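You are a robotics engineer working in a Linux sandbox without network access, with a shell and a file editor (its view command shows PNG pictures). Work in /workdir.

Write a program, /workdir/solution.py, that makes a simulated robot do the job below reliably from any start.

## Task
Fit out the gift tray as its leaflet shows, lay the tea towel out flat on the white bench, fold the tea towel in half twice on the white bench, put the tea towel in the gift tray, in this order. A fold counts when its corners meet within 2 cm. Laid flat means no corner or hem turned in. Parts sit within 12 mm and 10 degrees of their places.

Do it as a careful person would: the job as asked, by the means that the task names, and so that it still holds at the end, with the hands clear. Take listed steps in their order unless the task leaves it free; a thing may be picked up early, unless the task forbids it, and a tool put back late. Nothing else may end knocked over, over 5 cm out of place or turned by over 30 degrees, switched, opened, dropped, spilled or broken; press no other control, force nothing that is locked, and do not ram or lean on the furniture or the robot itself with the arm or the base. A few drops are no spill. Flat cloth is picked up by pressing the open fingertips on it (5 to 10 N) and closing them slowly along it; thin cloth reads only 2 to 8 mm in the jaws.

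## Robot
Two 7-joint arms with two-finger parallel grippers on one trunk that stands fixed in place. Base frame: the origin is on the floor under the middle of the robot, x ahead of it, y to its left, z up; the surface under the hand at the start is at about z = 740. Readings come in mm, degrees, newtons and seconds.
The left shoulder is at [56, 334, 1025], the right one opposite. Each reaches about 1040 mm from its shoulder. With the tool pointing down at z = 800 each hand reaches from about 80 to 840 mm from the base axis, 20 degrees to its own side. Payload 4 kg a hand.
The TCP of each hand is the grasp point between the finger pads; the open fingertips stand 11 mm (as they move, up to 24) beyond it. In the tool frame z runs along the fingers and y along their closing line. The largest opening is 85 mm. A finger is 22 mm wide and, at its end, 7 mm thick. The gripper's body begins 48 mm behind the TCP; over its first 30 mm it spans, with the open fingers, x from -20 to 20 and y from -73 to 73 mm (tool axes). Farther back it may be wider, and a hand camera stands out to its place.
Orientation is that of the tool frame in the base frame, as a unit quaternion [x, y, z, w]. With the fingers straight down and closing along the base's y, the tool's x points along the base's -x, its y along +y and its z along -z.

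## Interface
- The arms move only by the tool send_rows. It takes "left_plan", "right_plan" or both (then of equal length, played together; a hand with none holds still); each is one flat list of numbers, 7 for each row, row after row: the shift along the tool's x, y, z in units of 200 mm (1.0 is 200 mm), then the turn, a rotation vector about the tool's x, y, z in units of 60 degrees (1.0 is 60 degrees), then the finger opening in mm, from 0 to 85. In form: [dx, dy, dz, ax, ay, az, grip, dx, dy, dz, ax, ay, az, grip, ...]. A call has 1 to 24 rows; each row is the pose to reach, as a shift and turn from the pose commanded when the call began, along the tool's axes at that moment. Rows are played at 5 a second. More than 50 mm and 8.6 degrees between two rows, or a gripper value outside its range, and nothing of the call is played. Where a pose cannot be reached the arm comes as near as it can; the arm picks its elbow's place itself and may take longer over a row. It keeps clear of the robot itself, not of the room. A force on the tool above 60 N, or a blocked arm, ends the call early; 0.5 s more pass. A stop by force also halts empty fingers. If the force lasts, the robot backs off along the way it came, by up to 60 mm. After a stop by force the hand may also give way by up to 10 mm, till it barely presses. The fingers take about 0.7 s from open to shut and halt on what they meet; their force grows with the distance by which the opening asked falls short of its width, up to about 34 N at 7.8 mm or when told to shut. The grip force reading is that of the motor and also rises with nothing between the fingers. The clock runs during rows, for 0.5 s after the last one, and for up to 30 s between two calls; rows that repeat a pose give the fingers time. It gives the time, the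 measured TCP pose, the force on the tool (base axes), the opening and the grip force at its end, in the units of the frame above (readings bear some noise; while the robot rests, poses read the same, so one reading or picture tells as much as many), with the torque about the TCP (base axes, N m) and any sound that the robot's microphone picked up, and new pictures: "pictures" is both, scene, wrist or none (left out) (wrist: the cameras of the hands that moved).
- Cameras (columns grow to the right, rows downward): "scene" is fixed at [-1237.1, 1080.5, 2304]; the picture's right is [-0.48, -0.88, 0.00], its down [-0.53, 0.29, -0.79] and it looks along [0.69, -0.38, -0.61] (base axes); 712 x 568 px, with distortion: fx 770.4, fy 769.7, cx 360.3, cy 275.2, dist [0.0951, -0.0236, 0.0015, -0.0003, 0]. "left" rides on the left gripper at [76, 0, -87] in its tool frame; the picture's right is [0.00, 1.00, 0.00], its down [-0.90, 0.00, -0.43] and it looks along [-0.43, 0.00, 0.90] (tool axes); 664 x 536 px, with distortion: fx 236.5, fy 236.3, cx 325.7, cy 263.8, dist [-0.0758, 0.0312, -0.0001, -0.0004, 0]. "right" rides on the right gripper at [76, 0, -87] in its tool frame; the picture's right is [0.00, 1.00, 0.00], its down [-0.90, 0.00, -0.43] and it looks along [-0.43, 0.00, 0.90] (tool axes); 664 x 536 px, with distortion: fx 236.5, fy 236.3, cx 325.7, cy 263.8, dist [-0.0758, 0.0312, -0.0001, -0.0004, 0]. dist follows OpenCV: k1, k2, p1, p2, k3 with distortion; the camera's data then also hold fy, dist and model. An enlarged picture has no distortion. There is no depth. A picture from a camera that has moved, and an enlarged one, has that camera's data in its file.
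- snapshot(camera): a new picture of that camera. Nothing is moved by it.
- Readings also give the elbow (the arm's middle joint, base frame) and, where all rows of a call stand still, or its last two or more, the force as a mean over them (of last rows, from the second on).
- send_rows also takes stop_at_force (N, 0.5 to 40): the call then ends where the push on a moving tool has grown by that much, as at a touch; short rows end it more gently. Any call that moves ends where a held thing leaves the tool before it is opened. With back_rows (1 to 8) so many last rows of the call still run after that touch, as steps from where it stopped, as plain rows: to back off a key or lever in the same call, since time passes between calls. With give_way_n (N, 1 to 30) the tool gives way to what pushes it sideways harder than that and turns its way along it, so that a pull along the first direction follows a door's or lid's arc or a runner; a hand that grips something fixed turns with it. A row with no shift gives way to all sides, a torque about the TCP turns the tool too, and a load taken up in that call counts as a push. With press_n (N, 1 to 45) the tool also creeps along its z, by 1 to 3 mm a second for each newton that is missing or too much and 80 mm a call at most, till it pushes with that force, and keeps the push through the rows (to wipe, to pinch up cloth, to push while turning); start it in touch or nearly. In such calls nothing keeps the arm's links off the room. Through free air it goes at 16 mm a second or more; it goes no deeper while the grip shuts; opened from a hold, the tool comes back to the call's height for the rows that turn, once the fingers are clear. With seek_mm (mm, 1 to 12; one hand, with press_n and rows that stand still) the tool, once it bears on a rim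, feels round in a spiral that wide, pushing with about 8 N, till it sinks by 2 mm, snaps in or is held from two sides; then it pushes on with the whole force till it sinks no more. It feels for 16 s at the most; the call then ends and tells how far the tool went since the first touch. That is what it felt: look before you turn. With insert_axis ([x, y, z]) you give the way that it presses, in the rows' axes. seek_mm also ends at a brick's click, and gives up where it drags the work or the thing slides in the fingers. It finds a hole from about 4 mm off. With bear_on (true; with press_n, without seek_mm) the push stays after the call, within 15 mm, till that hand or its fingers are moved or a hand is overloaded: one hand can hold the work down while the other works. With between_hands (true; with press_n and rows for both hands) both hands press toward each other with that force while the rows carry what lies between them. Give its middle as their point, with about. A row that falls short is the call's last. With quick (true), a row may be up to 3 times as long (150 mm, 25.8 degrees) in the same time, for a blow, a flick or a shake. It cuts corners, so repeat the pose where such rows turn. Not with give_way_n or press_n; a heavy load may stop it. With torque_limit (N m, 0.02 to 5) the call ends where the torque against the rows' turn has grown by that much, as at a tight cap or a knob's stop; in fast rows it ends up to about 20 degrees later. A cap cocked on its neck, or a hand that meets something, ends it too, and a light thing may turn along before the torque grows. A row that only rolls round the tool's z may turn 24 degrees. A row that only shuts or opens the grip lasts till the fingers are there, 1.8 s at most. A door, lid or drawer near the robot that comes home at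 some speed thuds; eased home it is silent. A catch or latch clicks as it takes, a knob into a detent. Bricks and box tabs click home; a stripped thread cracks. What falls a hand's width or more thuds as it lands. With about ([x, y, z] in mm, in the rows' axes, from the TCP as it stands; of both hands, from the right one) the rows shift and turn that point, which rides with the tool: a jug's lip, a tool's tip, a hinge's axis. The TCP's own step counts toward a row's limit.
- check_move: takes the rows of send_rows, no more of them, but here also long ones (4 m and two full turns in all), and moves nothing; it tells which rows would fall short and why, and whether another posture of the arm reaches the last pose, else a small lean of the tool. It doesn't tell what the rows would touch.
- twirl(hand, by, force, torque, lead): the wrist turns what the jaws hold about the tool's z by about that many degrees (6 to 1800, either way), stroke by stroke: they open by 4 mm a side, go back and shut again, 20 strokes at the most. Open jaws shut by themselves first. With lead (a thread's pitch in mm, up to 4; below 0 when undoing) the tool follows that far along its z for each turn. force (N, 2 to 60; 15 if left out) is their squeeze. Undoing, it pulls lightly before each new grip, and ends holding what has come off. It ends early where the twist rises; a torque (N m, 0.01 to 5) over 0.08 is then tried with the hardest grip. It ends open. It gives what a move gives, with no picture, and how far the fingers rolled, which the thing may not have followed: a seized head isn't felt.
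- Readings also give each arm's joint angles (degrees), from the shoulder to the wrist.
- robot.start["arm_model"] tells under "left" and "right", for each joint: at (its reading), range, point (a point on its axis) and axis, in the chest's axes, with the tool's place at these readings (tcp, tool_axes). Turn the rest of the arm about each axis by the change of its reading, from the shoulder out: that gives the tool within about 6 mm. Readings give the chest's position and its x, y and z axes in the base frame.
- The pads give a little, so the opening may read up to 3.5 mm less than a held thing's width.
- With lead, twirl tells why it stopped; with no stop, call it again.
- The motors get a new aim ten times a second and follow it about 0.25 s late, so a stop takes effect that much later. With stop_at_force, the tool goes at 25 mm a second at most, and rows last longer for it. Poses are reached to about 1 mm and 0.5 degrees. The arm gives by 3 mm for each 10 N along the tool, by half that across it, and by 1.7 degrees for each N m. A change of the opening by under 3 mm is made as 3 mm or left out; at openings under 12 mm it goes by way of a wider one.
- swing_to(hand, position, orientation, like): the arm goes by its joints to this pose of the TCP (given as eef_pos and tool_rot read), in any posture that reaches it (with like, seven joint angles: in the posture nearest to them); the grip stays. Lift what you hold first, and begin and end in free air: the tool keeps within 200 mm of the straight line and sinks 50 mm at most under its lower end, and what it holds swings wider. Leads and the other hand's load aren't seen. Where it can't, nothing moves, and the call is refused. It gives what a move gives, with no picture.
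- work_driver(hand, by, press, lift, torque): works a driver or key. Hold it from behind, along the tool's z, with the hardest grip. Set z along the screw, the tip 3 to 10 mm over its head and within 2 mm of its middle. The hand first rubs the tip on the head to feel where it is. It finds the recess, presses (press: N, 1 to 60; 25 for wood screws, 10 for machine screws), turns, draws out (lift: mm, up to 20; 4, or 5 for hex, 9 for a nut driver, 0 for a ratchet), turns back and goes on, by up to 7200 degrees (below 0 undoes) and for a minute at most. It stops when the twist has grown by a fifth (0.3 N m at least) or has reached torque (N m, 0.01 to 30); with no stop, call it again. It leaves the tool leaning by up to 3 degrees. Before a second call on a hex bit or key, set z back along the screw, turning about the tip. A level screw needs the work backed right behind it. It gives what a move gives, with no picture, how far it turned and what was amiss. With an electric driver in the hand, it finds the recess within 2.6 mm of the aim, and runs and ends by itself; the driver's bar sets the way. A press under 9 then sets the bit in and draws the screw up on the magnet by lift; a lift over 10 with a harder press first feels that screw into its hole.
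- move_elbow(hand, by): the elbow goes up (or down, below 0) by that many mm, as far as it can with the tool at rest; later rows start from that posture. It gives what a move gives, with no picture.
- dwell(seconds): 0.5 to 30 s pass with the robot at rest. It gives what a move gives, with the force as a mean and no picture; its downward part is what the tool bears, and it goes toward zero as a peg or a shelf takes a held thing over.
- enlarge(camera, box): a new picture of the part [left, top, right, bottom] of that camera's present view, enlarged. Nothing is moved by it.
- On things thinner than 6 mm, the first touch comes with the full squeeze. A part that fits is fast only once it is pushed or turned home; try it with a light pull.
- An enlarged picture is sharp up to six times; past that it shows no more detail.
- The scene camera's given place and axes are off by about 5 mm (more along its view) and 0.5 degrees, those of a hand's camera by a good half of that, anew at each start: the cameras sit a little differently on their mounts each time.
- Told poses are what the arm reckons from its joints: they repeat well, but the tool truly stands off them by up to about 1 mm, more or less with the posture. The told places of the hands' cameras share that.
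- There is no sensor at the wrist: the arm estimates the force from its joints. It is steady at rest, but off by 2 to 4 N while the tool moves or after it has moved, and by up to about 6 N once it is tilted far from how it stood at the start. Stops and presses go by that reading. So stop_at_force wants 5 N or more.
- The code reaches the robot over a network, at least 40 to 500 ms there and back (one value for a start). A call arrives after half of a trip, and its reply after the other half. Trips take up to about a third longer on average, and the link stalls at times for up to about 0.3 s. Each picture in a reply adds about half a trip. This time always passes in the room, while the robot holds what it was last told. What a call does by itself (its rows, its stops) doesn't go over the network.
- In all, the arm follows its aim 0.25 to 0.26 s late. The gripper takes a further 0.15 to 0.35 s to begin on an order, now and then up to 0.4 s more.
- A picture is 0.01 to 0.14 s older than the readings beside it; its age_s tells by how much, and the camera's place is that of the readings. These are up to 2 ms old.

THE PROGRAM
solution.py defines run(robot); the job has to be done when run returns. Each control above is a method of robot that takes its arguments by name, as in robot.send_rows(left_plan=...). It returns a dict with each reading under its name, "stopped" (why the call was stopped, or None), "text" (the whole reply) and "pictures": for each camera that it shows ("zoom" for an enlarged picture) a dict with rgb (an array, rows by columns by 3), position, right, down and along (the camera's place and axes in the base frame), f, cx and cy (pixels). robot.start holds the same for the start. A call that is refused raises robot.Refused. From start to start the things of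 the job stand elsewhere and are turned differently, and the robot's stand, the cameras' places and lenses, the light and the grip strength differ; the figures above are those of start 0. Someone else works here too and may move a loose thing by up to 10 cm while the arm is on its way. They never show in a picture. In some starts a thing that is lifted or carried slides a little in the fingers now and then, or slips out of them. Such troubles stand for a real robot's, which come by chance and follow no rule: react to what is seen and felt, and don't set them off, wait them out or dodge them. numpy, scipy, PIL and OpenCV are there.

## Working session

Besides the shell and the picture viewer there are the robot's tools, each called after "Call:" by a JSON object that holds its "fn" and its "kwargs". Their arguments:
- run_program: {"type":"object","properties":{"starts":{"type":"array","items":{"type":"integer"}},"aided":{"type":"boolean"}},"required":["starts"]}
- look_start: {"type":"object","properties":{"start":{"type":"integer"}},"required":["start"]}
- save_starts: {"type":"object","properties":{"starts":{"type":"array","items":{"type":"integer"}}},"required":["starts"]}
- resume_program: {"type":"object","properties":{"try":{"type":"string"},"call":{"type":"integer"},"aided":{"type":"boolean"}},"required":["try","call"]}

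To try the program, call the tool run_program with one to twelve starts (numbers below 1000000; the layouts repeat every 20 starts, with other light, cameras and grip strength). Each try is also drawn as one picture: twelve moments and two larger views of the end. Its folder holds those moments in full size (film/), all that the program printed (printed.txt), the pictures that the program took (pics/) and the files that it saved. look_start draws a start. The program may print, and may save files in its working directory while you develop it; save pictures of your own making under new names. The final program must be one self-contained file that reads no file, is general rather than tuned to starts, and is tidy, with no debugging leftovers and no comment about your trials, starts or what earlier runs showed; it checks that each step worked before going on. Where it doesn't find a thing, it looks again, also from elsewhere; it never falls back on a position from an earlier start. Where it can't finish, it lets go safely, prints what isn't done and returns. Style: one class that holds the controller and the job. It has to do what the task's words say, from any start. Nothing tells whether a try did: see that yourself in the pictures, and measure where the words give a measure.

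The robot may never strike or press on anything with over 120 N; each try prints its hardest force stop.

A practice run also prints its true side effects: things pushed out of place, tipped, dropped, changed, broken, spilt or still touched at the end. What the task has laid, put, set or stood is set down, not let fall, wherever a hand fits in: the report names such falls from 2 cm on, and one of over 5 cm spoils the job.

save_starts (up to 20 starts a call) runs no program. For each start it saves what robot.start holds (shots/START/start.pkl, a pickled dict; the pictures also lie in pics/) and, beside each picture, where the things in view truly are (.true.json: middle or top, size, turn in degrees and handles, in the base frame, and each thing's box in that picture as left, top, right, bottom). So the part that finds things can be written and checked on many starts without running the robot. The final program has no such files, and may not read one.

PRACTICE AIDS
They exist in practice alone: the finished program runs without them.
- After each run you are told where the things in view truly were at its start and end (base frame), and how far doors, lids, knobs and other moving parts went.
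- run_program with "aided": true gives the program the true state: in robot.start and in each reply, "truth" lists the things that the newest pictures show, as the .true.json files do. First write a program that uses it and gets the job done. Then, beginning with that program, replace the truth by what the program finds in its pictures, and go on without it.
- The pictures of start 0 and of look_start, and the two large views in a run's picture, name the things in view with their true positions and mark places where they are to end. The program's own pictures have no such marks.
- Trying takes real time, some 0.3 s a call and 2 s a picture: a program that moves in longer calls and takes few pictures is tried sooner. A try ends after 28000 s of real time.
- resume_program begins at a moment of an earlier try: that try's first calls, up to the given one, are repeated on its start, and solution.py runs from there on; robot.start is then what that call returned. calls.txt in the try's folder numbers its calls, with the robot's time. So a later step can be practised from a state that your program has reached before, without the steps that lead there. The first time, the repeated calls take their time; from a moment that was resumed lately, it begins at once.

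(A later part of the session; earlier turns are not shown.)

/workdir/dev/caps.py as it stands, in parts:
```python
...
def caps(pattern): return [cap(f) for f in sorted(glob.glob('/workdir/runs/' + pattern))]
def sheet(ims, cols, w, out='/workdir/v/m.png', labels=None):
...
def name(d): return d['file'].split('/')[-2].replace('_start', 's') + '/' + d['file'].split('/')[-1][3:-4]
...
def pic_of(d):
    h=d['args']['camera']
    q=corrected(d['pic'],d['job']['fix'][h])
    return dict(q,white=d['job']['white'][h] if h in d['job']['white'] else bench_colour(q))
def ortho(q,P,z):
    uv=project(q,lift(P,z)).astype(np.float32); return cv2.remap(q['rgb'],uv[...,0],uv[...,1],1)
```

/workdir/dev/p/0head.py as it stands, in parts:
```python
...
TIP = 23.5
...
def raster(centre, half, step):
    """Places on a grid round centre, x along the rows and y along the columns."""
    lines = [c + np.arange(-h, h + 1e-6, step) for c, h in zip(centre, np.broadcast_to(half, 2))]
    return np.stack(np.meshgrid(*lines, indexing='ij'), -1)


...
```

```bash
cd /workdir/dev; cat p/0head.py | sed -n '331,600p'; cat p/1move.py
```

```text
def fit_box(pics, colour, centre, angle):
    """A box's upper face in two views: its middle, its axes, whether it is the printed lid and how plainly it shows."""
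    size, flat = vec(BOXES[colour][0], BOX_WIDTH), (heading(angle), heading(angle + 90))
    plane, match = face_plane(pics, centre, raster((0, 0), 0.42 * size, 0.7) @ flat)
    printed = max(np.nanstd(tints(pic, centre + raster((0, 0), (18, 8), 0.7) @ flat, plane[0])[..., 2]) for pic in pics) > 0.15
    if not printed:
        plane, size = vec(np.clip(plane[0], 783, 800) if match > 0.6 else 791, 0, 0), size - (0, 5)
    normal = unit(vec(-plane[1:], 1))
    along = unit(np.cross(vec(flat[1], 0), normal))
    axes, local = np.column_stack([along, np.cross(normal, along), normal]), raster((0, 0), (85, 55), 1)
    points = vec(centre, plane[0]) + local @ axes[:, :2].T
    scores = [ndimage.grey_closing(likeness(tints(pic, points[..., :2], points[..., 2], 0.6), colour, 0.085), 9) for pic in pics]
    contrast, shift, turn = best_rectangle(np.minimum(*scores), local, size, np.arange(-12, 13, 1.5), 6, 0)
    return vec(centre, plane[0]) + axes[:, :2] @ shift, axes @ turned(turn * UP), printed, contrast


def fit_divider(pic, centre, angle, z=PART_TOP):
    """Fits the divider, seen from above with its top at that height: centre, angle, length and width."""
    along, across = heading(angle), heading(angle + 90)
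    s, t = np.arange(-175, 175, 0.5), np.arange(-40, 40.1, 0.25)
    card = purple(tints(pic, centre + s[:, None, None] * along + t[:, None] * across, z))
    labels, count = ndimage.label(ndimage.binary_closing(card, np.ones((9, 1))))
    if not count:
        return centre, angle, 0.0, 0.0
    blob = labels == 1 + np.argmax([rows.stop - rows.start for rows, _ in ndimage.find_objects(labels)])
    width = np.median(blob.sum(1)[blob.any(1)]) / 4
    rows = np.flatnonzero(blob.sum(1) / 4 > (width > 20) * width / 2)
    middles = blob[rows] @ t / blob[rows].sum(1)
    offset, slope = least_squares(lambda x: x[0] + x[1] * s[rows] - middles, (0, 0), loss='cauchy', f_scale=0.5).x
    middle = (s[rows[0]] + s[rows[-1]]) / 2
    return centre + middle * along + (offset + slope * middle) * across, angle + np.degrees(slope), np.ptp(s[rows]), width


def straight_edge(slope):
    """Strength of every straight line across the columns, by its slant and its row in the middle column."""
    slants = np.arange(-0.4, 0.401, 0.01)
    rows, columns = np.indices(slope.shape)
    return slants, np.array([ndimage.map_coordinates(slope, (rows + slant * (columns - columns.mean()), columns), order=1).mean(1)
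                             for slant in slants])


def towel_in(pic, places, allowed, z=BENCH + 3, warmest=0.25):
    """The places that the towel covers, the pieces of its stripes, longest first, and the middles of its butterflies."""
    tint = tints(pic, places, z, 0.8)
    cream, dyed = tint[..., 0] + 0.7 * tint[..., 1], purple(tint) | green(tint)
    # Highlights lose their colour, the bench's cast included.
    peak = np.nan_to_num(np.exp(pic['white'].max() + tint[..., 2] + tint[..., 0] / 2))
    least = 0.04 + np.clip((peak - 215) / 35, 0, 1) * (min(0, np.percentile(cream[peak > np.percentile(peak, 94)], 25)) - 0.012)
    cloth = ((cream > least) & (cream < warmest) & (tint[..., 2] > -0.8) | dyed) & allowed
    cloth = ndimage.binary_opening(ndimage.binary_fill_holes(ndimage.binary_closing(cloth, iterations=3)), np.ones((4, 4)))
    labels, count = ndimage.label(cloth)
    printed = np.bincount(labels[dyed], minlength=count + 1)[1:]
    if printed.max(initial=0) < 100:
        return np.empty((0, 2)), [], []
    cloth = labels == 1 + np.argmax(np.bincount(labels.ravel())[1:] * (printed >= 100))
    stripes = purple(tint) & cloth
    leaves = ndimage.distance_transform_edt(stripes) > 5
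    labels, count = ndimage.label(ndimage.binary_dilation(stripes & ~ndimage.binary_dilation(leaves, iterations=6), iterations=3))
    pieces = [places[(labels == k + 1) & stripes] for k in range(count)]
    labels, _ = ndimage.label(dyed & cloth)
    marks = [places[labels == k].mean(0) for k in np.unique(labels[ndimage.distance_transform_edt(labels) > 5])]
    return places[cloth], sorted(pieces, key=extent, reverse=True), marks


def hanging_tip(pic, place, way, leftmost):
    """Where the hanging towel's lowest point shows on the upright plane through place; None if it hangs too high."""
    aside, z = np.moveaxis(raster((leftmost / 2 - 70, EYE + 38), (leftmost / 2 + 70, 34), 1), -1, 0)
    places = place + aside[..., None] * heading(way + 90)
    tint = tints(pic, places, z, 1.2)
    cream = tint[..., 0] + 0.7 * tint[..., 1]
    labels, _ = ndimage.label(ndimage.binary_opening((cream > np.nanpercentile(cream, 30) + 0.07) | purple(tint) | green(tint), np.ones((2, 2))))
    cloth = np.isin(labels, labels[labels[:, -1] > 0, -1])
    if cloth.sum() < 60:
        return None
    lowest = z[cloth].min()
    lobes, _ = ndimage.label(cloth & (z < lowest + 10))
    return vec(places[lobes == lobes[cloth & (z == lowest)][0]].mean(0), lowest)


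def crossing(eyes, points):
    """Where the lines of sight from the eyes through the points meet."""
    across = [np.eye(3) - np.outer(*[unit(point - eye)] * 2) for eye, point in zip(eyes, points)]
    return np.linalg.solve(sum(across), sum(matrix @ eye for matrix, eye in zip(across, eyes)))


def ends(points):
    """The two points that lie farthest apart, the one with the greater y first."""
    hull = cv2.convexHull(np.float32(points))[:, 0]
    pair = np.unravel_index(np.argmax(np.linalg.norm(hull[:, None] - hull, axis=-1)), (len(hull), len(hull)))
    return sorted(hull[list(pair)].astype(float), key=lambda point: -point[1])


def extent(points):
    return np.linalg.norm(np.subtract(*ends(points)))


def near(points, place, radius):
    return points[np.linalg.norm(points - place, axis=1) < radius]


def stripe_corner(cloth, stripe, end, body=None):
    """The corner at a stripe's end, with the bearings from it along the stripe and across the towel."""
    centre = near(stripe, end, 45).mean(0)
    along = bearing(centre - near(stripe, end, 14).mean(0))
    body = near(cloth, centre, 70).mean(0) - centre if body is None else body
    across = along + 90 * np.sign(heading(along + 90) @ body + 1e-6)
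    return centre + (end - centre) @ heading(along) * heading(along) - STRIPE * heading(across), along, across


def hem_corners(cloth, stripe):
    """The corners at both ends of a stripe that runs from left to right, and whether the towel lies beyond it."""
    left, right = ends(stripe)
    out = heading(bearing(left - right) - 90)
    aside = (near(cloth, (left + right) / 2, 150) - left) @ out
    beyond = np.sum(aside > 30) > np.sum(aside < -30)
    return {hand: stripe_corner(cloth, stripe, end, out if beyond else -out) for hand, end in zip(HANDS, (left, right))}, beyond


def outermost(cloth, stripes, way):
    """The corner that sticks out farthest at that bearing, with the bearings of its hems."""
    point = cloth[np.argmax(cloth @ heading(way))]
    for stripe in stripes:
        for end in ends(stripe):
            if extent(stripe) > 30 and np.linalg.norm(end - point) < 32:
                corner = stripe_corner(cloth, stripe, end)
                if np.linalg.norm(corner[0] - point) < 16:
                    return corner
    inward = bearing(near(cloth, point, 55).mean(0) - point)
    return point, inward - 45, inward + 45


def tips(cloth, stripes):
    """The corners of the towel's outline, the sharpest first."""
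    return sorted((outermost(cloth, stripes, way) for way in range(0, 360, 20)), key=lambda corner: len(near(cloth, corner[0], 60)))


def corner_gap(cloth, stripe):
    """How far the cloth falls short of a corner of that long hem."""
    return max(np.linalg.norm(cloth - point, axis=1).min() for point, _, _ in hem_corners(cloth, stripe)[0].values())


def flaw(cloth, stripe):
    """By how much a long hem falls short, in its length or at a corner, of lying out straight."""
    return max(TOWEL[1] - extent(stripe) - 4, corner_gap(cloth, stripe))


def narrowing(hems):
    """By how much the stripes' left and right ends lie closer together than on a flat towel."""
    return TOWEL[0] - 2 * STRIPE - np.linalg.norm(np.subtract(*map(ends, hems)), axis=1)


def lies_square(hems):
    """Whether the two stripes lie along the bench, the one squarely behind the other."""
    (a, b), (c, d) = map(ends, hems)
    return narrowing(hems).max() < 35 and abs(np.linalg.norm(a - d) - np.linalg.norm(b - c)) < 30 and abs(bearing(a - b) - 90) < 10


def followed(points, marks, moved):
    """Where points of the towel's left half are now, going by the six butterflies nearest to its left hem."""
    if min(len(marks), len(moved)) >= 6:
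        old, new = (np.array(sorted(group, key=lambda mark: -mark[1])[:6]) @ (1, 1j) for group in (marks, moved))
        new = new[np.abs((old - old.mean())[:, None] - (new - new.mean())).argmin(1)]
        turn = np.exp(1j * np.angle(np.vdot(old - old.mean(), new - new.mean())))
        if np.abs(turn * (old - old.mean()) - new + new.mean()).max() < 12:
            now = turn * (points @ (1, 1j) - old.mean()) + new.mean()
            return np.stack([now.real, now.imag], -1)
    raise Stuck("the tea towel's upper half doesn't lie flat")


def oblong(cloth):
    """The least rectangle round the cloth: middle, size along x and y, turn, and the widest gap at its corners."""
    turn = wrapped(cv2.minAreaRect(np.float32(cloth))[2], 0, 90)
    axes = np.array([heading(turn), heading(turn + 90)])
    local = cloth @ axes.T
    low, high = np.percentile(local, (0.3, 99.7), axis=0)
    gap = max(np.linalg.norm(local - (x, y), axis=1).min() for x in (low[0], high[0]) for y in (low[1], high[1]))
    return (low + high) / 2 @ axes, high - low, turn, gap


def quarter(cloth, stripes):
    """Of the twice folded towel: the top layer's corner, the bearing of its long hem, and the way from it to the corner
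    of the layers below, along that hem and across it."""
    long = [stripe for stripe in stripes if extent(stripe) > 185]
    if not long:
        raise Stuck("the folded tea towel's top layer doesn't lie flat")
    stripe = min(long, key=lambda stripe: stripe[:, 1].mean())
    end = max(ends(stripe), key=lambda point: point[0])
    way = bearing(near(stripe, end, 20).mean(0) - near(stripe, end, 90).mean(0))
    middle = near(stripe, end, 30).mean(0)
    corner = middle + (end - middle) @ heading(way) * heading(way) + STRIPE * heading(way + 90)
    along, across = (cloth - corner) @ heading(way), (cloth - corner) @ heading(way + 90)
    jut = np.percentile(across[(along > -45) & (along < -8)], 99.5)
    below = along[(across > 3) & (along > -60)] if jut > 8 else along[(across > -48) & (across < -10)]
    return corner, way, vec(np.percentile(below, 99), jut)


class GiftJob:
    """Controls the two arms and does the job."""

    def __init__(self, robot):
        self.robot = robot
        self.at, self.axes, self.white, self.yaw = {}, {}, {}, {}
        self.read(robot.start)
        self.grip = {hand: min(85.0, self.width(hand)) for hand in HANDS}
        self.fix = {hand: np.zeros(6) for hand in HANDS}
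        self.tray, self.skew, self.room_made, self.groove = None, 0.0, False, 0.4
        self.done, self.leeway = 0, 15.0
        self.edge = self.side = self.board = self.foot = self.span = self.stance = None

    # Moving

    def read(self, reply):
        self.reply = reply
        for hand in HANDS:
            self.at[hand] = vec(reply[hand + '_eef_pos'])
            self.axes[hand] = Rotation.from_quat(reply[hand + '_tool_rot']).as_matrix()
        return reply

    def tip(self, hand):
        return self.at[hand] + TIP * self.axes[hand][:, 2]

    def width(self, hand):
        return self.reply[hand + '_grip_width']

    def holding(self, hand):
        return self.grip[hand] in (0, BOX_GRIP) and self.width(hand) > self.grip[hand] + 0.8

    def shifted(self, hand, shift, grip=None):
        return self.at[hand] + shift, self.axes[hand], self.grip[hand] if grip is None else grip

    def play(self, paths, **options):
        """Sends rows of (position, axes, opening) for each hand; tells whether all of them were played."""
        count = max(len(path) for path in paths.values())
        paths = {hand: list(path) + [path[-1]] * (count - len(path)) for hand, path in paths.items()}
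        first = 0
        while first < count:
            plans, last, held = {}, min(first + 24, count), list(filter(self.holding, paths))
            for hand, path in paths.items():
                rows, back = [], self.axes[hand].T
                for at, axes, grip in path[first:last]:
                    turn = Rotation.from_matrix(back @ axes).as_rotvec(degrees=True)
                    rows += [*(back @ (at - self.at[hand]) / 200), *(turn / 60), grip]
                    self.grip[hand] = grip
                plans[hand + '_plan'] = [float(value) for value in rows]
            stopped = self.read(self.robot.send_rows(pictures='none', **plans, **options))['stopped']
            if stopped:
                # Cloth that settles between the fingers ends a call too, though it is still held.
                if 'left the tool' not in stopped or not all(map(self.holding, held)):
                    return False
                row = re.search(r'row (\d+)', stopped)
                first = first + int(row[1]) - 1 if row else last
                continue
            if 'press_n' not in options and any(np.linalg.norm(self.at[hand] - path[last - 1][0]) > 12 for hand, path in paths.items()):
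                return False
            first = last
        return True

    def move(self, ways, step=42.0, rest=0, **options):
        """Moves the hands together along straight lines through their (position, axes[, opening]) waypoints."""
        highest = SHOULDER['right'][2] + posture('right', self.at['right'], self.axes['right'])[1][2]
        if 'right' in ways and self.axes['right'][2, 2] < -0.7 and self.reply['right_elbow'][2] < highest - 45:
            self.read(self.robot.move_elbow(hand='right', by=float(highest - self.reply['right_elbow'][2])))
        paths = {hand: [] for hand in ways}
        now = {hand: self.shifted(hand, 0) for hand in ways}
        for k in range(max(len(way) for way in ways.values())):
            goal = {hand: (*way[min(k, len(way) - 1)], now[hand][2])[:3] for hand, way in ways.items()}
            turns = {hand: turn_between(hand, now[hand], goal[hand]) for hand in ways}
            count = 1 + int(max(max(np.linalg.norm(goal[hand][0] - now[hand][0]) / step,
                                    (abs(yaw) + np.linalg.norm(tilt)) / 7.5) for hand, (yaw, tilt) in turns.items()))
            for hand, (yaw, tilt) in turns.items():
                at, axes, _ = now[hand]
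                paths[hand] += [(at + s * (goal[hand][0] - at), turned(s * yaw * UP) @ axes @ turned(s * tilt), goal[hand][2])
                                for s in np.linspace(0, 1, count + 1)[1:]]
            now = goal
        return self.play({hand: path + path[-1:] * rest for hand, path in paths.items()}, **options)

    def go(self, hand, *waypoints, **options):
        return self.move({hand: waypoints}, **options)

    def swing(self, hand, at, axes, like=None):
        """Goes to a pose by the joints, into the posture like that or else the one with the elbow up."""
        if like is None:
            like = vec(SIDE[hand] * -bearing(at - SHOULDER[hand]), 20, 0, 90, 0, 70, SIDE[hand] * -twist(hand, at, axes))
            like += vec(-25, 5, -40, 10, 15, 0, -15) * (hand == 'left')
        try:
            self.read(self.robot.swing_to(hand=hand, position=at.tolist(), like=vec(like).tolist(),
                                          orientation=Rotation.from_matrix(axes).as_quat().tolist()))
        except self.robot.Refused:
            return self.go(hand, (at, axes))
        return np.linalg.norm(self.at[hand] - at) < 8

    def travel(self, hand, at, axes, rise):
        """Rises and goes with open fingers to a pose in free air; puts right an arm that has got into a twist."""
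        way = [self.shifted(hand, UP * max(0, rise - self.tip(hand)[2]))]
        if self.reply[hand + '_joint angles'][5] < 0 and self.axes[hand][2, 2] < -0.7:
            self.go(hand, way.pop(), (PARKED[hand][0], self.axes[hand], 85))
            self.swing(hand, *PARKED[hand])
        arrived = self.go(hand, *way, (at, axes, 85), rest=1)
        joints = self.reply[hand + '_joint angles']
        if at[2] > 900 and not (arrived and abs(joints[0]) < 110 and joints[1] > 5 and -100 < joints[2] < 25 + 45 * (hand == 'right')):
            self.swing(hand, at, axes)

    def park(self, hand):
        if np.linalg.norm(self.at[hand] - PARKED[hand][0]) > 10:
            self.travel(hand, *PARKED[hand], 900)

    def let_go(self, hand, opening):
        back = -35 * self.axes[hand][:, 2]
        self.go(hand, *[self.shifted(hand, shift, opening) for shift in (0, 0, 0, back, back + 45 * UP)])

    # Looking

    def picture(self, hand, box=None):
        reply = self.robot.enlarge(camera=hand, box=list(box)) if box else self.robot.snapshot(camera=hand)
        pic = corrected(reply['pictures']['zoom' if box else hand], self.fix[hand])
        if hand not in self.white:
            self.white[hand] = bench_colour(pic)
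        return dict(pic, white=self.white[hand])

    def view(self, place, z, yaw=180, box=None, hand='left'):
        """Takes a picture with that hand's camera above place."""
        self.travel(hand, *eased(hand, *camera_pose(place, z, yaw), vec(place, BENCH)), min(z - 110, 890))
        return self.picture(hand, box)
```

```bash
cd /workdir/dev; cat p/2tray.py
```

```text
    # The tray and its parts

    def in_tray(self, x, y, z):
        return vec(self.tray + x * heading(self.skew) + y * heading(self.skew + 90), z)

    def survey(self):
        """Finds the tray, and with it the errors of the hands' cameras."""
        self.move({hand: [self.shifted(hand, vec(min(0, 430 - self.at[hand][0]), 0, max(0, 1080 - self.at[hand][2])))]
                   for hand in HANDS})
        self.swing('right', *PARKED['right'])
        self.swing('left', *camera_pose((480, 150), 1200, 180))
        self.search_tray()
        self.park('left')
        self.view(self.tray + (60, 0), 1130, hand='right')
        for hand in ('right', 'left'):
            views = [self.view(self.tray - 35 * heading(yaw), 1075, yaw, VIEW, hand) for yaw in (270, 180, 90)]
            fix, centre, angle, count = calibrate(views, self.tray, self.skew)
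            if count > 45:
                self.fix[hand], self.tray, self.skew = fix, centre, angle
            if hand == 'right':
                self.park(hand)

    def search_tray(self):
        for place in ((480, 60), (520, -120), (450, 300)):
            pic, places = self.view(place, 1200), raster((450, place[1] - 50), (300, 450), 4)
            contrast, centre, angle = best_rectangle(beige(tints(pic, places, RIM - 4, 0.6)), places,
                                                     (TRAY + 6, TRAY + 6), range(-40, 45, 5), 24, 2)
            if contrast > 0.5:
                self.tray, self.skew = centre, angle
                return
        raise Stuck("the gift tray wasn't found")

    def rim_seen(self, pic):
        """Measures the tray anew; tells whether it is in the picture."""
        centre, angle, points = fit_rim(pic, self.tray, self.skew, False)
        seen = np.bincount(points[:, 2].astype(int) % 2, minlength=2).min() > 2
        if seen:
            self.tray, self.skew = centre, angle
        return seen

    def view_tray(self):
        self.park('right')
        for yaw in (180, 150, 210):
            pic = self.view(self.in_tray(30, 40, 0)[:2], 1075, yaw + self.skew, VIEW)
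            if self.rim_seen(pic):
                return pic
            self.search_tray()
        raise Stuck("the gift tray's rim can't be measured")

    def overviews(self):
        """Wide pictures of the bench, the parts' side first, each with the places in it that a hand can get at."""
        for dx, dy in ((90, 680), (40, 250), (10, 560), (40, 800), (60, 0)):
            place = self.tray + (dx, dy)
            places = raster((self.tray[0] + 50, place[1]), (270, 390), 3)
            yield self.view(place, 1200), places, self.clear_of_leaflet(places)

    def clear_of_leaflet(self, places):
        x, y = np.moveaxis(places - self.tray, -1, 0)
        return (x < 90) | (y > 640) | (np.maximum(np.abs(x), np.abs(y)) < TRAY / 2 + 10)

    def carry(self, hand, z, x, y):
        """Lifts the hand's load to z and takes it over that place of the tray; tells whether it is still held."""
        here, goal = self.tip(hand), self.in_tray(x, y, z)
        way = [self.shifted(hand, UP * 25), self.shifted(hand, UP * (z - here[2]))] * int(here[2] < z)
        if here[1] > goal[1] + 300:
            way.append(pose((max(goal[0], 420), here[1] - 100, z), 180 + self.skew))
            way.append(pose((max(goal[0], 420), goal[1] + 200, z), 180 + self.skew))
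        return self.go(hand, *way, pose(goal, 180 + self.skew), rest=1) and self.holding(hand)

    def take(self, hand, top, axes, depth, opening, widths):
        """Grips the thing whose top has that middle; tells whether something within those widths is in the fingers."""
        grasp = top + (depth - TIP) * axes[:, 2]
        self.go(hand, (grasp - 45 * axes[:, 2], axes, opening), rest=2)
        if self.go(hand, (grasp, axes), step=15, rest=1, stop_at_force=12):
            self.play({hand: [self.shifted(hand, 0, BOX_GRIP * (widths[0] > BOX_GRIP))] * 3})
            if widths[0] < self.width(hand) < widths[1]:
                return True
        self.let_go(hand, opening)
        return False

    def find_divider(self):
        """The middle of the divider's top, its bearing, and whether it stands."""
        for pic, places, allowed in self.overviews():
            contrast, centre, angle = max((best_rectangle(purple(tints(pic, places, z, 0.6)) & allowed, places, size, range(-90, 90, 3), 10, 10)
                                           for z, size in ((PART_TOP - 7, (255, 8)), (BENCH + 8, (255, 36)))), key=lambda fit: fit[0])
            z = PART_TOP
            for _ in range(3 * (contrast > 0.45)):
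                pic = self.view(centre - 35 * heading(180 + angle), 1075, 180 + angle, VIEW)
                guess, (centre, angle, length, width) = centre, fit_divider(pic, centre, angle, z)
                if abs(length - DIVIDER) < 10 and np.linalg.norm(centre - guess) < 15 and (width < 20 or z < PART_TOP):
                    return vec(centre, z), wrapped(angle, 0, 180), width < 20
                if width > 20:
                    z = np.clip(pic['position'][2] - (pic['position'][2] - z) * DIVIDER / length, BENCH + 3, PART_TOP - 1)
        raise Stuck("the divider wasn't found")

    def raise_divider(self, top, angle):
        """Picks up the fallen divider by its edges and passes it to the right hand; tells whether that holds it."""
        aside = (top[:2] - self.tray) @ heading(self.skew + 90)
        off_wall = aside - np.sign(aside) * TRAY / 2
        if abs(off_wall) < 42:
            drag = (np.sign(off_wall) * 48 - off_wall) * heading(self.skew + 90)
            self.stroke({'left': (*pose(top, 180 + angle), 0)}, {'left': drag})
            return False
        place = top[:2] - 80 * heading(angle)
        self.go('left', (*pose(vec(place, top[2] + 30), 180 + angle), 54), rest=2)
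        self.go('left', pose(vec(place, top[2] + 2), 180 + angle), step=12, stop_at_force=12)
        self.play({'left': [self.shifted('left', 0, opening) for opening in [54] * 6 + [49, 44, BOX_GRIP, BOX_GRIP]]}, press_n=7)
        passed, inset = False, np.clip(top[2] + 2 - self.tip('left')[2], 4, 18)
        if self.holding('left') and self.carry('left', 880, -60, 135):
            self.go('left', pose(self.in_tray(-60, 135, 900), 180 + self.skew, 0, -45), rest=1)
            along, across, normal = self.axes['left'].T
            axes = np.column_stack([along, normal, -across])
            top = self.tip('left') - inset * normal + 105 * along + PART_HEIGHT / 2 * across
            self.go('right', (top + 160 * across, axes))
            passed = self.holding('left') and self.take('right', top, axes, 17, 26, (0.8, 5.5))
        if self.holding('left') and not passed:
            self.park('right')
            self.set_aside(0)
        self.let_go('left', 56)
        self.park('left')
        return passed

    def is_down(self, x, y):
        """Feels with a light press whether the part at that place of the tray is all the way down."""
        self.go('left', (*pose(self.in_tray(x, y, PART_TOP + 40), 180 + self.skew), 0), rest=2)
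        self.go('left', pose(self.in_tray(x, y, PART_TOP + 1), 180 + self.skew), step=12, stop_at_force=12)
        down = self.tip('left')[2] < PART_TOP + 4
        self.go('left', self.shifted('left', 40 * UP))
        return down

    def divider_shows(self, pic):
        slot = self.in_tray(0, SLOT, 0)[:2]
        centre, angle, length, width = fit_divider(pic, slot, self.skew)
        return length > 230 and width < 20 and abs((centre - slot) @ heading(self.skew + 90)) < 6 and abs(angle - self.skew) < 3

    def seat_divider(self, hand, offset):
        """Presses the divider, held that far from its middle, down lightly and jiggles it into its slots."""
        yaw = 180 + self.skew
        middle, k = self.in_tray(offset, SLOT, 800), np.arange(10)
        self.go(hand, pose(middle, yaw), rest=2)
        self.play({hand: [self.shifted(hand, 0)] * 6}, press_n=6)
        for size in (1, 1.7, 2.4, 3, 3, 4, 5, 6):
            if self.tip(hand)[2] < 775 or self.width(hand) < 1:
                break
            k += 10
            waves = size * np.sin(2 * np.pi * k[:, None] / (10, 6, 14))
            self.play({hand: [(vec(middle[:2] + wave[:2], self.at[hand][2]), downward(yaw + 0.3 * wave[2]), 0) for wave in waves]}, press_n=6)
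        self.play({hand: [self.shifted(hand, 0)] * 4}, press_n=10)

    def fit_in_divider(self):
        for offset in (0, 0, 0, 20, -20, 0, 45, -45, 0, 0):
            top, angle, stands = self.find_divider()
            hand, offset = ('left', offset) if stands else ('right', 25)
            if (self.take(hand, top + vec(offset * heading(angle), 0), downward(180 + angle), 17, 13, (0.8, 5.5)) if stands
                    else self.raise_divider(top, angle)):
                if self.carry(hand, 850, offset, SLOT):
                    self.rim_seen(self.picture(hand, WIDE))
                    self.seat_divider(hand, offset)
                self.let_go(hand, 16)
            if self.divider_shows(self.view_tray()) and self.is_down(-100, SLOT) and self.is_down(100, SLOT):
                return
        raise Stuck("the divider isn't in its slots")

    def measure_box(self, colour, centre, angle):
        """Looks closely at a box from both sides: the middle and axes of its upper face, and whether that is its lid."""
        pics = []
        for aside in (35, -35):
            yaw, places = wrapped(angle, 180, 180), raster(centre, 130, 2)
            pics.append(self.view(centre + aside * heading(yaw + 90), 960, yaw, CLOSE))
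            contrast, centre, angle = spot_box(pics[-1], colour, places, PART_TOP, self.clear_of_leaflet(places))
            if contrast < 0.25:
                return None
        *face, contrast = fit_box(pics, colour, centre, angle)
        return face if contrast > 0.3 and face[1][2, 2] > 0.7 else None

    def find_box(self, colour):
        for pic, places, allowed in self.overviews():
            contrast, centre, angle = spot_box(pic, colour, places, PART_TOP, allowed)
            face = contrast > 0.22 and self.measure_box(colour, centre, angle)
            if face:
                return face
        raise Stuck(f"the {colour} box wasn't found")

    def box_shows(self, pic, colour):
        goal = self.in_tray(BOXES[colour][1], BOX_ROW, 0)[:2]
        contrast, centre, _ = spot_box(pic, colour, raster(goal, 90, 2), PART_TOP)
        return contrast > 0.2 and np.linalg.norm(centre - goal) < 10

    def set_aside(self, roll):
        """Sets the left hand's load down in the tray's wide bay; rolled far enough, a box topples onto another face."""
        self.go('left', pose(self.in_tray(0, -68, 835), 180 + self.skew, 0, roll), rest=1)
        self.go('left', pose(self.in_tray(0, -68, TRAY_FLOOR), 180 + self.skew, 0, roll), step=12, stop_at_force=12)

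    def lower_box(self, colour):
        """Lowers the held box where the bay has most room for it and slides it to its place."""
        _, place, entry = BOXES[colour]
        yaw = 180 + self.skew
        for dx, dy in ((0, 0), (-4, -1), (4, -1), (0, -3), (-8, 0), (8, 0)):
            self.go('left', pose(self.in_tray(entry[0] + dx, entry[1] + dy, 828), yaw), rest=1)
            if not self.holding('left'):
                return
            if self.go('left', pose(self.in_tray(entry[0] + dx, entry[1] + dy, 788), yaw), step=12, stop_at_force=12):
                self.go('left', pose(self.in_tray(entry[0] + dx, BOX_ROW, 788), yaw), pose(self.in_tray(place, BOX_ROW, 788), yaw), step=10)
                return
            self.go('left', self.shifted('left', UP * (830 - self.tip('left')[2])))
        self.set_aside(0)

    def push_box(self, colour, middle):
        """Pushes a box that stands in the narrow bay along it to its place."""
        length, place, _ = BOXES[colour]
        off = (middle - self.in_tray(place, BOX_ROW, 0))[:2] @ heading(self.skew)
        end, yaw = place + np.sign(off) * (length / 2 + 11), 180 + self.skew
        start = self.in_tray(end + off + 8 * np.sign(off), BOX_ROW, RIM + 4)
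        self.go('left', (*pose(start + 40 * UP, yaw), 0), rest=2)
        if self.go('left', pose(start, yaw), step=12, stop_at_force=12):
            self.go('left', pose(self.in_tray(end, BOX_ROW, RIM + 4), yaw), step=8, stop_at_force=12)
        self.let_go('left', 0)

    def fit_in_box(self, colour):
        for _ in range(12):
            middle, face, printed = self.find_box(colour)
            yaw = wrapped(bearing(face[:, 0]), 180, 180)
            lean, roll = np.degrees(np.arcsin(face[:2, 2] @ np.transpose([-heading(yaw), heading(yaw + 90)])))
            axes = min((downward(yaw, share * lean, share * roll * (abs(roll) > 12)) for share in (1, 0.5, 0)),
                       key=lambda axes: strain('left', middle - 55 * axes[:, 2], axes, 700))
            in_bay = np.linalg.norm((middle - self.in_tray(0, BOX_ROW, 0))[:2] / (150, 30)) < 1
            depth = np.clip(middle[2] - PART_TOP - 1, 6, 13) if in_bay else 13
            if in_bay and printed and middle[2] < PART_TOP + 5:
                self.push_box(colour, middle)
            elif not self.take('left', middle, axes, depth, 62, (46 if printed else 38, 53)):
                continue
            elif not printed:
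                if self.carry('left', 855, 0, -68):
                    self.set_aside(-58)
                self.let_go('left', self.width('left') + 8)
                continue
            else:
                if self.carry('left', 850, *BOXES[colour][2]):
                    self.rim_seen(self.picture('left', WIDE))
                    self.lower_box(colour)
                self.let_go('left', 56)
            if self.box_shows(self.view_tray(), colour) and self.is_down(BOXES[colour][1], BOX_ROW):
                return
        raise Stuck(f"the {colour} box isn't at its place")
```

```bash
cd /workdir/runs; for d in 058_*; do echo == $d; grep -E "FOLD1|TRIAL|hang|KEEP|FOLD2|STOWED keep|RELAID keep" $d/log.txt | awk '/RELAID|STOWED/ {p=1} {print}' | cut -c1-190 | awk '/FOLD1/ {n=0} /hang/ {n++; if (n>1) next} {print}'; done
```

```text
== 058_start100
FOLD1 t530 [315.2 215.7] gap 6 true [8,5] [3,3]
#251 TRIAL seen 37 [263,265] w 5.3 2.0
      hang w 4.3 2.0 [[6,1,-5],[-4,12,-3],[-1,25,4]] length 129
#263 KEEP o42 d0 w 4.3 2.0 -> w 4.3 2.0 on bench [[5,13,3],[-5,15,5],[-5,12,7]]
RELAID keep #272 t593 worst 21 stack [[3,15],[-15,16],[-15,13]] z [1,3,6,8] bottom [116,383] top 28 excess [10,6] lack [-2,3]
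FOLD1 t1185 [316.5 214.5] gap 3 true [8,1] [2,1]
#560 TRIAL seen 46 [253,269] w 7.9 5.0
#567 TRIAL seen 46 [253,268] w 9.9 5.0
#574 TRIAL seen 59 [239,254] w 4.0 5.0
      hang w 3.6 4.3 [[-5,7,-20],[-3,17,8],[12,27,25]] length 122
#586 KEEP o42 d0 w 4.0 4.3 -> w 4.3 3.3 on bench [[-7,26,0],[0,9,5],[8,-1,6]]
RELAID keep #595 t1276 worst 29 stack [[-7,29],[-11,32],[1,11]] z [1,1,7,5] bottom [115,373] top 26 excess [5,14] lack [-9,16]
FOLD1 t1628 [316.9 215.2] gap 7 true [5,-1] [4,6]
#750 TRIAL seen 37 [272,275] w 4.3 3.6
      hang w 4.0 3.6 [[1,1,-4],[0,19,6],[5,29,14]] length 142
FOLD2 #761 t1669 worst 10 stack [[-1,10],[-2,10],[0,6]] z [1,1,5,8] bottom [112,401] top 17 excess [1,5] lack [0,4]
== 058_start101
FOLD1 t2099 [316.7 215.9] gap 5 true [8,14] [1,10]
== 058_start102
FOLD1 t1744 [312.2 214.4] gap 2 true [12,2] [3,1]
#744 TRIAL seen 49 [246,269] w 4.0 2.9
      hang w 3.6 2.4 [[4,2,-9],[-10,5,-7],[5,25,8]] length 135
FOLD2 #755 t1788 worst 15 stack [[2,12],[-10,18],[-2,11]] z [1,2,1,12] bottom [102,396] top 22 excess [8,5] lack [-1,3]
== 058_start103
FOLD1 t1190 [316.4 215.6] gap 6 true [-5,1] [-4,2]
#488 TRIAL seen 45 [259,258] w 5.0 4.0
      hang w 4.0 3.6 [[-2,3,4],[-3,26,1],[1,34,18]] length 144
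#500 KEEP o30 d0 w 4.3 3.6 -> w 4.3 4.0 on bench [[-1,8,0],[-3,12,3],[1,0,8]]
RELAID keep #509 t1255 worst 11 stack [[-2,7],[-3,12],[-1,1]] z [1,1,3,7] bottom [117,390] top 15 excess [2,6] lack [-1,11]
FOLD1 t1773 [314.8 215.7] gap 3 true [-3,3] [-6,7]
#719 TRIAL seen 43 [261,275] w 3.6 2.6
      hang w 3.3 2.3 [[-4,19,-3],[-5,23,-3],[6,38,33]] length 141
#731 KEEP o30 d4 w 3.3 2.3 -> w 4.0 3.6 on bench [[-4,5,2],[-5,10,3],[3,-13,4]]
STOWED keep #738 t1838 worst 27 stack [[-9,9],[-8,10],[2,-16]] z [5,7,9,8] bottom [106,38] top 32 excess [0,7] lack [-3,27]
== 058_start105
FOLD1 t544 [330.  229.2] gap 22 true [28,4] [28,36]
FOLD1 t908 [314.8 215.8] gap 3 true [5,3] [-1,4]
#421 TRIAL seen 40 [265,279] w 3.1 3.1
      hang w 3.1 2.8 [[7,11,-4],[-3,18,-1],[-3,39,16]] length 141
#433 KEEP o42 d0 w 3.1 3.1 -> w 3.9 3.1 on bench [[6,11,3],[-1,13,7],[-6,-1,11]]
RELAID keep #443 t975 worst 18 stack [[2,18],[-4,20],[-5,12]] z [1,4,6,11] bottom [96,391] top 20 excess [4,6] lack [0,6]
FOLD1 t1544 [315. 216.] gap 3 true [6,3] [2,3]
#709 TRIAL seen 43 [261,274] w 3.1 3.1
      hang w 3.1 3.1 [[9,9,-3],[7,17,11],[0,42,20]] length 143
FOLD2 #720 t1586 worst 13 stack [[10,5],[5,8],[-5,2]] z [1,4,9,13] bottom [108,399] top 31 excess [2,3] lack [-2,6]
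== 058_start108
FOLD1 t1075 [316.5 216. ] gap 4 true [-5,9] [-8,11]
#425 TRIAL seen 45 [260,262] w 4.0 2.0
      hang w 3.6 2.0 [[0,3,-1],[4,11,-2],[-2,22,17]] length 143
#438 KEEP o42 d4 w 4.0 2.3 -> w 5.0 3.3 on bench [[1,10,2],[6,13,3],[0,-2,5]]
RELAID keep #447 t1147 worst 10 stack [[-1,8],[1,9],[-6,1]] z [1,2,4,6] bottom [77,385] top 16 excess [0,4] lack [0,7]
== 058_start109
FOLD1 t597 [314. 215.] gap 4 true [-4,5] [-1,9]
#261 TRIAL seen 45 [260,260] w 4.4 3.6
      hang w 4.0 3.6 [[3,4,2],[2,15,3],[-1,34,19]] length 146
#273 KEEP o30 d4 w 4.4 3.6 -> w 4.8 4.0 on bench [[2,6,2],[2,8,4],[0,-3,13]]
RELAID keep #282 t662 worst 14 stack [[2,5],[3,7],[-1,-2]] z [1,3,4,15] bottom [90,387] top 17 excess [2,5] lack [2,7]
FOLD1 t1550 [315.  214.5] gap 1 true [3,6] [3,5]
#654 TRIAL seen 41 [264,266] w 4.0 3.6
      hang w 3.6 3.6 [[3,6,-8],[-3,17,-5],[3,21,7]] length 134
#666 KEEP o30 d0 w 4.0 3.6 -> w 3.6 4.0 on bench [[0,11,0],[-2,12,6],[2,4,15]]
STOWED keep #673 t1614 worst 16 stack [[-4,15],[0,5],[2,0]] z [5,5,13,21] bottom [118,25] top 24 excess [4,22] lack [-5,14]
== 058_start111
FOLD1 t586 [316.5 216. ] gap 4 true [-2,-2] [-5,7]
#264 TRIAL seen 59 [246,277] w 3.2 3.8
      hang w 2.9 3.8 [[-18,13,-22],[-18,19,-21],[-12,35,10]] length 123
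#276 KEEP o30 d4 w 2.6 3.8 -> w 3.8 4.5 on bench [[-20,34,0],[-20,33,5],[-15,10,4]]
STOWED keep #283 t652 worst 34 stack [[-17,30],[-17,31],[-15,14]] z [5,5,9,8] bottom [127,9] top 38 excess [9,8] lack [-4,16]
== 058_start113
FOLD1 t1061 [319.5 216. ] gap 6 true [3,10] [0,3]
#459 TRIAL seen 31 [269,273] w 4.3 3.9
      hang w 3.9 3.5 [[6,1,0],[-1,11,-2],[7,30,14]] length 141
FOLD2 #470 t1107 worst 21 stack [[5,5],[-1,10],[0,5]] z [1,1,3,22] bottom [105,402] top 22 excess [2,4] lack [-1,3]
FOLD1 t1674 [315.7 216. ] gap 3 true [8,9] [-1,8]
#708 TRIAL seen 46 [250,276] w 4.3 4.3
      hang w 3.9 4.3 [[2,5,-22],[-1,26,-22],[-4,43,-4]] length 122
#720 KEEP o42 d0 w 3.9 4.3 -> w 3.9 3.9 on bench [[0,22,0],[-3,26,5],[-9,17,19]]
RELAID keep #729 t1740 worst 23 stack [[-4,23],[-5,25],[-6,14]] z [1,1,5,19] bottom [113,384] top 19 excess [2,7] lack [-1,8]
== 058_start115
FOLD1 t1235 [318.  214.5] gap 4 true [-11,2] [-7,6]
#508 TRIAL seen 48 [255,275] w 2.8 3.6
      hang w 2.8 3.6 [[-155,-77,-43],[-102,-43,-43],[-16,70,1]] length 125
#520 KEEP o30 d4 w 2.8 3.6 -> w 3.6 4.0 on bench [[-154,-3,0],[-110,45,3],[-11,5,4]]
RELAID keep #529 t1305 worst 132 stack [[-132,-3],[-117,48],[-2,1]] z [1,1,3,8] bottom [54,384] top 33 excess [34,50] lack [-1,0]
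== 058_start116
FOLD1 t574 [310.5 216. ] gap 6 true [-4,6] [-10,8]
#273 TRIAL seen 48 [254,270] w 3.5 3.2
      hang w 3.2 3.5 [[3,7,0],[-1,31,-31],[10,29,7]] length 128
FOLD2 #284 t618 worst 38 stack [[0,8],[3,42],[13,5]] z [1,2,1,2] bottom [45,385] top 24 excess [6,23] lack [-11,30]
FOLD1 t1140 [314.4 212.1] gap 12 true [8,-5] [8,3]
#516 TRIAL seen 60 [234,255] w 3.5 3.2
      hang w 3.5 3.2 [[-3,17,-11],[-3,19,-1],[7,28,11]] length 126
#528 KEEP o42 d0 w 3.5 3.2 -> w 3.5 3.2 on bench [[-6,22,2],[-2,17,9],[4,6,3]]
RELAID keep #537 t1201 worst 28 stack [[-8,27],[-5,23],[2,13]] z [1,2,10,4] bottom [56,375] top 27 excess [5,8] lack [-6,11]
FOLD1 t1693 [311.8 214.3] gap 6 true [-11,4] [-13,6]
#754 TRIAL seen 44 [255,271] w 2.7 3.2
      hang w 2.7 3.2 [[-149,-82,-38],[-108,14,-41],[-7,48,-2]] length 126
#766 KEEP o42 d0 w 2.7 3.2 -> w 2.4 2.7 on bench [[-136,-3,2],[-168,110,0],[-5,10,10]]
RELAID keep #775 t1758 worst 224 stack [[-154,-23],[-201,115],[-5,6]] z [1,1,1,11] bottom [43,387] top 27 excess [28,93] lack [-1,-1]
== 058_start118
FOLD1 t982 [315. 216.] gap 4 true [9,5] [-1,-2]
#447 TRIAL seen 29 [271,276] w 3.2 3.2
      hang w 2.8 2.8 [[5,6,-6],[6,25,8],[11,47,20]] length 141
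#459 KEEP o30 d0 w 3.2 3.2 -> w 2.8 3.2 on bench [[2,14,1],[1,13,10],[7,4,6]]
RELAID keep #468 t1045 worst 19 stack [[-1,19],[-2,19],[1,12]] z [1,1,10,8] bottom [103,386] top 17 excess [2,5] lack [-1,5]
FOLD1 t1847 [316.5 216.1] gap 7 true [-1,4] [-4,12]
#839 TRIAL seen 36 [263,270] w 2.0 3.2
      hang w 2.0 2.8 [[-184,-94,-19],[-128,-84,-26],[-9,23,17]] length 142
```

```bash
cd /workdir/dev; cat caps.py; cat t72.py; cat t73.py; ls ../runs | tail -40 | tr '\n' ' '; nproc
```

```text
import pickle, glob, cv2, numpy as np
def cap(f):
    d = pickle.load(open(f, 'rb')); p = d['pic']
    p['rgb'] = cv2.imdecode(p['rgb'], cv2.IMREAD_COLOR)
    d['file'] = f
    return d
def caps(pattern): return [cap(f) for f in sorted(glob.glob('/workdir/runs/' + pattern))]
def sheet(ims, cols, w, out='/workdir/v/m.png', labels=None):
    h = int(max(w * im.shape[0] / im.shape[1] for im in ims)); tiles = []
    for i, im in enumerate(ims):
        if im.dtype != np.uint8: im = np.clip(im, 0, 255).astype(np.uint8)
        if im.ndim == 2: im = np.dstack([im] * 3)
        t = np.zeros((h, w, 3), np.uint8); r = cv2.resize(im[..., ::-1], (w, int(w * im.shape[0] / im.shape[1])), interpolation=cv2.INTER_AREA); t[:r.shape[0]] = r
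        if labels: cv2.putText(t, str(labels[i]), (3, 13), 0, 0.45, (0, 0, 255), 1)
        tiles.append(t)
    while len(tiles) % cols: tiles.append(tiles[0] * 0)
    cv2.imwrite(out, np.vstack([np.hstack(tiles[i:i + cols]) for i in range(0, len(tiles), cols)]))
def name(d): return d['file'].split('/')[-2].replace('_start', 's') + '/' + d['file'].split('/')[-1][3:-4]
exec(open('/workdir/dev/p/0head.py').read())
np.set_printoptions(precision=1,suppress=True,linewidth=250)
def pic_of(d):
    h=d['args']['camera']
    q=corrected(d['pic'],d['job']['fix'][h])
    return dict(q,white=d['job']['white'][h] if h in d['job']['white'] else bench_colour(q))
def ortho(q,P,z):
    uv=project(q,lift(P,z)).astype(np.float32); return cv2.remap(q['rgb'],uv[...,0],uv[...,1],1)
from fake import *
import itertools
G=load()
def marks(j,c,n=5): return [j.spot(c[0]+dx,c[1]+dy)[:2] for dx in (-80,0,80) for dy in (160,80,0,-80,-160)[:n]]
import builtins
for n,((tx,ty,depth),keep) in enumerate(itertools.product(LAYOUTS+((380,-130,400),(480,-130,400),(480,-130,340),(480,-80,400),(430,20,318),(380,20,340)),HANDS[:1])):
    r=Fake(); j=G['X'](r); j.rng=np.random.default_rng(n)
    j.tray=vec(tx,ty); j.edge,j.side,j.board,j.foot=tx-199,ty+135,470,vec(0,depth)
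    for h in HANDS: j.swing(h,*PARKED[h])
    r.truth=[dict(name='tea towel',centre=[0,0,0],own_corners=[[530,260,1040],[500,0,1200],[560,0,1100],[530,0,1350]],lies_open=.3,top_z=0,tilt=0,yaw=0)]; j.robot.take(dict(truth=r.truth))
    ap=(299,370) if keep=='right' else (299,205)
    tri=np.array([(70,35),(70,535),ap]); pts=raster((200,300),(200,290),2).reshape(-1,2); pts=pts[[cv2.pointPolygonTest(np.float32(tri),tuple(map(float,p)),False)>0 for p in pts[:]]]
    k=vec(70,35) if keep=='right' else vec(70,535); d=unit(k-ap); nn=heading(bearing(d)+90); nn*=-np.sign(nn[0])
    st=np.array([ap+d*s+nn*(18+w) for s in range(0,400,2) for w in (-3,0,3)])
    O=j.spot(0,0)[:2]; X=min(depth-160,184)
    def half(l,far=True):
        c,s=flat(j,(X,245)); s[far]=rect(j,(X+(138.5 if far else -138.5),245),(6,l)); return c,s
    q=[(rect(j,(200,260),(150,150)),[]),(pts+O,[st+O]),flat(j,(160,240),l=405),half(400),half(415),half(400,False),flat(j,(X,245))]
    x1=min(172,depth-166); x2=np.clip(depth-190,135,200); stage=[0]
    def look(hand='left',leaflet=False):
        if hand=='left' and not j.holding('right'): j.park('right')
        j.go(hand,(*reaching(hand,j.spot(159,225-70*(hand=='right'),330-40*(hand=='right')),180),85)); 
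        f=sys._getframe(1); who=f.f_code.co_name
        if who=='bring_in_reach': return None,None,marks(j,(X,245+j.drag))
        if who=='look_folded':
            stage[0]+=1
            if stage[0]>1: return rect(j,(x2,215),(216,156)),[rect(j,(x2,275-15*(stage[0]%2==0)),(216,6))],[]
            return rect(j,(x1,220),(313,220)),[rect(j,(x1+k*138,210),(6,226)) for k in (-1,1)],marks(j,(x1,90),2)
        j.last=(*(q.pop(0) if len(q)>1 else q[0]),marks(j,(X,245))); return j.last
    j.look=look; j.z=dict(a=0,b=0); cnt=[0]
    def lit():
        j.park('right'); cnt[0]+=1; c=j.tray-j.spot(0,0)[:2]
        return rect(j,c+(0,-35),(216,156)),[rect(j,c+(0,25-15*(cnt[0]%2)),(216,6))]
    j.look_in_tray=lit
    j.look=look; j.measure_bench=lambda:0; j.view_tray=lambda:0; j.survey=lambda:0; j.fetch=lambda:0
    def picture(hand,box=None): return dict(position=j.at[hand]+j.axes[hand]@CAMERA)
    j.picture=picture; G['tints']=lambda *a:np.zeros((3,3,3))
    di=[0,50,50]; j.drawn_in=lambda *a:di.pop(0); j.worst=lambda o=0:20; G['towel_in']=lambda *a:(np.empty((0,2)),[],[])
    def ht(pic,place,way,lm):
        h='left' if way>0 else 'right'; z=j.tip(h)[2]-(380 if h=='left' else 470); return vec(place,z) if z<1077 else None
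    G['hanging_tip']=ht
    def note(e): print('NOTE',e)
    j.note=note
    j.lowest_point=lambda h:G['GiftJob'].lowest_point(j,h)
    st0=j.stroke
    def st1(p,d,force=5): j.drag=list(d.values())[0][1]; st0(p,d,force)
    j.stroke=st1
    gaps={}; ups={}; play=j.play
    def pl(paths,**o):
        if len(paths)==2:
            for (a,A,_),(b,B,_) in zip(paths['left'],paths['right']):
                s=np.linspace(100,310,8)[:,None]; g=np.linalg.norm((a-s*A[:,2])[:,None]-(b-s*B[:,2]),axis=-1).min(); w=r.where()
                if g<152: gaps[w]=int(min(gaps.get(w,999),g))
                U=SHOULDER['left']+np.linspace(0,1,20)[:,None]*posture('left',a,A)[1]; g=np.linalg.norm(U[:,None]-(b-np.linspace(60,310,14)[:,None]*B[:,2]),axis=-1).min()
                if g<100: ups[w]=int(min(ups.get(w,999),g))
        return play(paths,**o)
    j.play=pl
    try: j.fold_and_stow()
    except G['Stuck'] as e: print('STUCK',e)
    print(tx,ty,depth,keep,int(r.r['t']),len(q),*[(k,v) for k,v in r.bad.items() if 'lowest' not in k[0] and 'look' not in k[0]],gaps,'UP',ups)
import re,glob,sys,json,numpy as np
rows=[]
def look(l):
    m=re.search(r'\| ([\d.]+) (\[\[.*\]\]) (\[.*\])',l); return (float(m[1]),np.array(json.loads(m[2]))) if m else None
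for r in sys.argv[1].split(','):
  for f in sorted(glob.glob('runs/%s_start*/log.txt'%r)):
    L=open(f).read().split('\n'); prev=''; pin={}; foot=''
    for i,l in enumerate(L):
        if ' lookl' in l: prev=l; pin={}
        if ' pinch ' in l:
            for m in re.finditer(r'([lr]) \[(-?\d+),(-?\d+)\] y(\d+) l(\d+) z(-?\d+) w([\d.]+)>([\d.]+)',l): pin[m[1]]=[float(x) for x in m.groups()[1:]]
        if 'LAY 1' in l and len(pin)==2:
            nx=next((x for x in L[i+1:i+8] if ' lookl' in x or '!!' in x),''); a,b=look(prev),look(nx)
            if not a or not b: continue
            st=re.search(r'-> (\d+)',L[i+1])
            out=[]
            for h in 'lr':
                p=pin[h]; k=np.argmin(np.linalg.norm(a[1][:,:2]-p[:2]-np.array([18,38*(1 if h=='l' else -1)]),axis=1)); 
                k2=3-k  # along short hem
                d=b[1][k]-b[1][k2]; kk=k^1
                out.append('%s in[%3d,%3d] y%3d l%2d w%.1f -> short %3d x%3d z%2d nz%2d'%(h,a[1][k,0]-p[0],abs(a[1][k,1]-p[1]),p[2],p[3],p[6],313-np.linalg.norm(d[:2]),b[1][k,0],b[1][k,2],b[1][k2,2]))
                rows.append((h,a[1][k,0]-p[0],abs(a[1][k,1]-p[1]),p[6],313-np.linalg.norm(d[:2])))
            print(f[5:17].replace('_start',' ').split('/')[0].ljust(8),st[1] if st else '',*out,'long',int(433-np.linalg.norm(b[1][k,:2]-b[1][kk,:2])),re.search(r"\['.*'\]|\[\]",nx)[0],sep=' | ')
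for h in 'lr':
    R=np.array([r[1:] for r in rows if r[0]==h]); print(h,len(R),'ok',(R[:,3]<15).mean())
053_start96 053_start97 054_start0 055_start1 056_start60 056_start61 056_start65 056_start68 056_start69 056_start70 056_start71 056_start72 056_start73 056_start75 056_start76 056_start78 057_start41 057_start43 057_start45 057_start46 057_start47 057_start49 057_start50 057_start51 057_start54 057_start59 057_start75 057_start76 058_start100 058_start101 058_start102 058_start103 058_start105 058_start108 058_start109 058_start111 058_start113 058_start115 058_start116 058_start118 2
```

```bash
cd /workdir/dev; ls ../runs/05[3-8]*/cap*drawnin* | wc -l; cat > v1.py <<'E'
from caps import *
import sys
D=caps('058_*/cap*drawnin*')[int(sys.argv[1]):int(sys.argv[2])]
ims=[];lab=[]
for d in D:
    q=pic_of(d); c=np.array(d['truth']['tea towel']['own_corners']); j=d['job']; at=j['at']['left']+TIP*j['axes']['left'][:,2]
    P=raster(at[:2]+(0,-20),(190,70),0.7); P=np.transpose(P,(1,0,2))[::-1]
    im=ortho(q,P,743).copy()
    for k,p in enumerate(c):
        u=int((p[0]-P[0,0,0])/0.7); v=int((P[0,0,1]-p[1])/0.7); cv2.circle(im,(u,v),2,(255,0,0) if k in (j['layers'][0],j['layers'][3]) else (0,0,255),-1)
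    ims.append(im); lab.append(name(d)+' '+str([int(np.linalg.norm(c[a]-c[b])) for a,b in j['two']]))
sheet(ims,3,540,labels=lab)
E
python3 v1.py 0 21
```

```text
67
```

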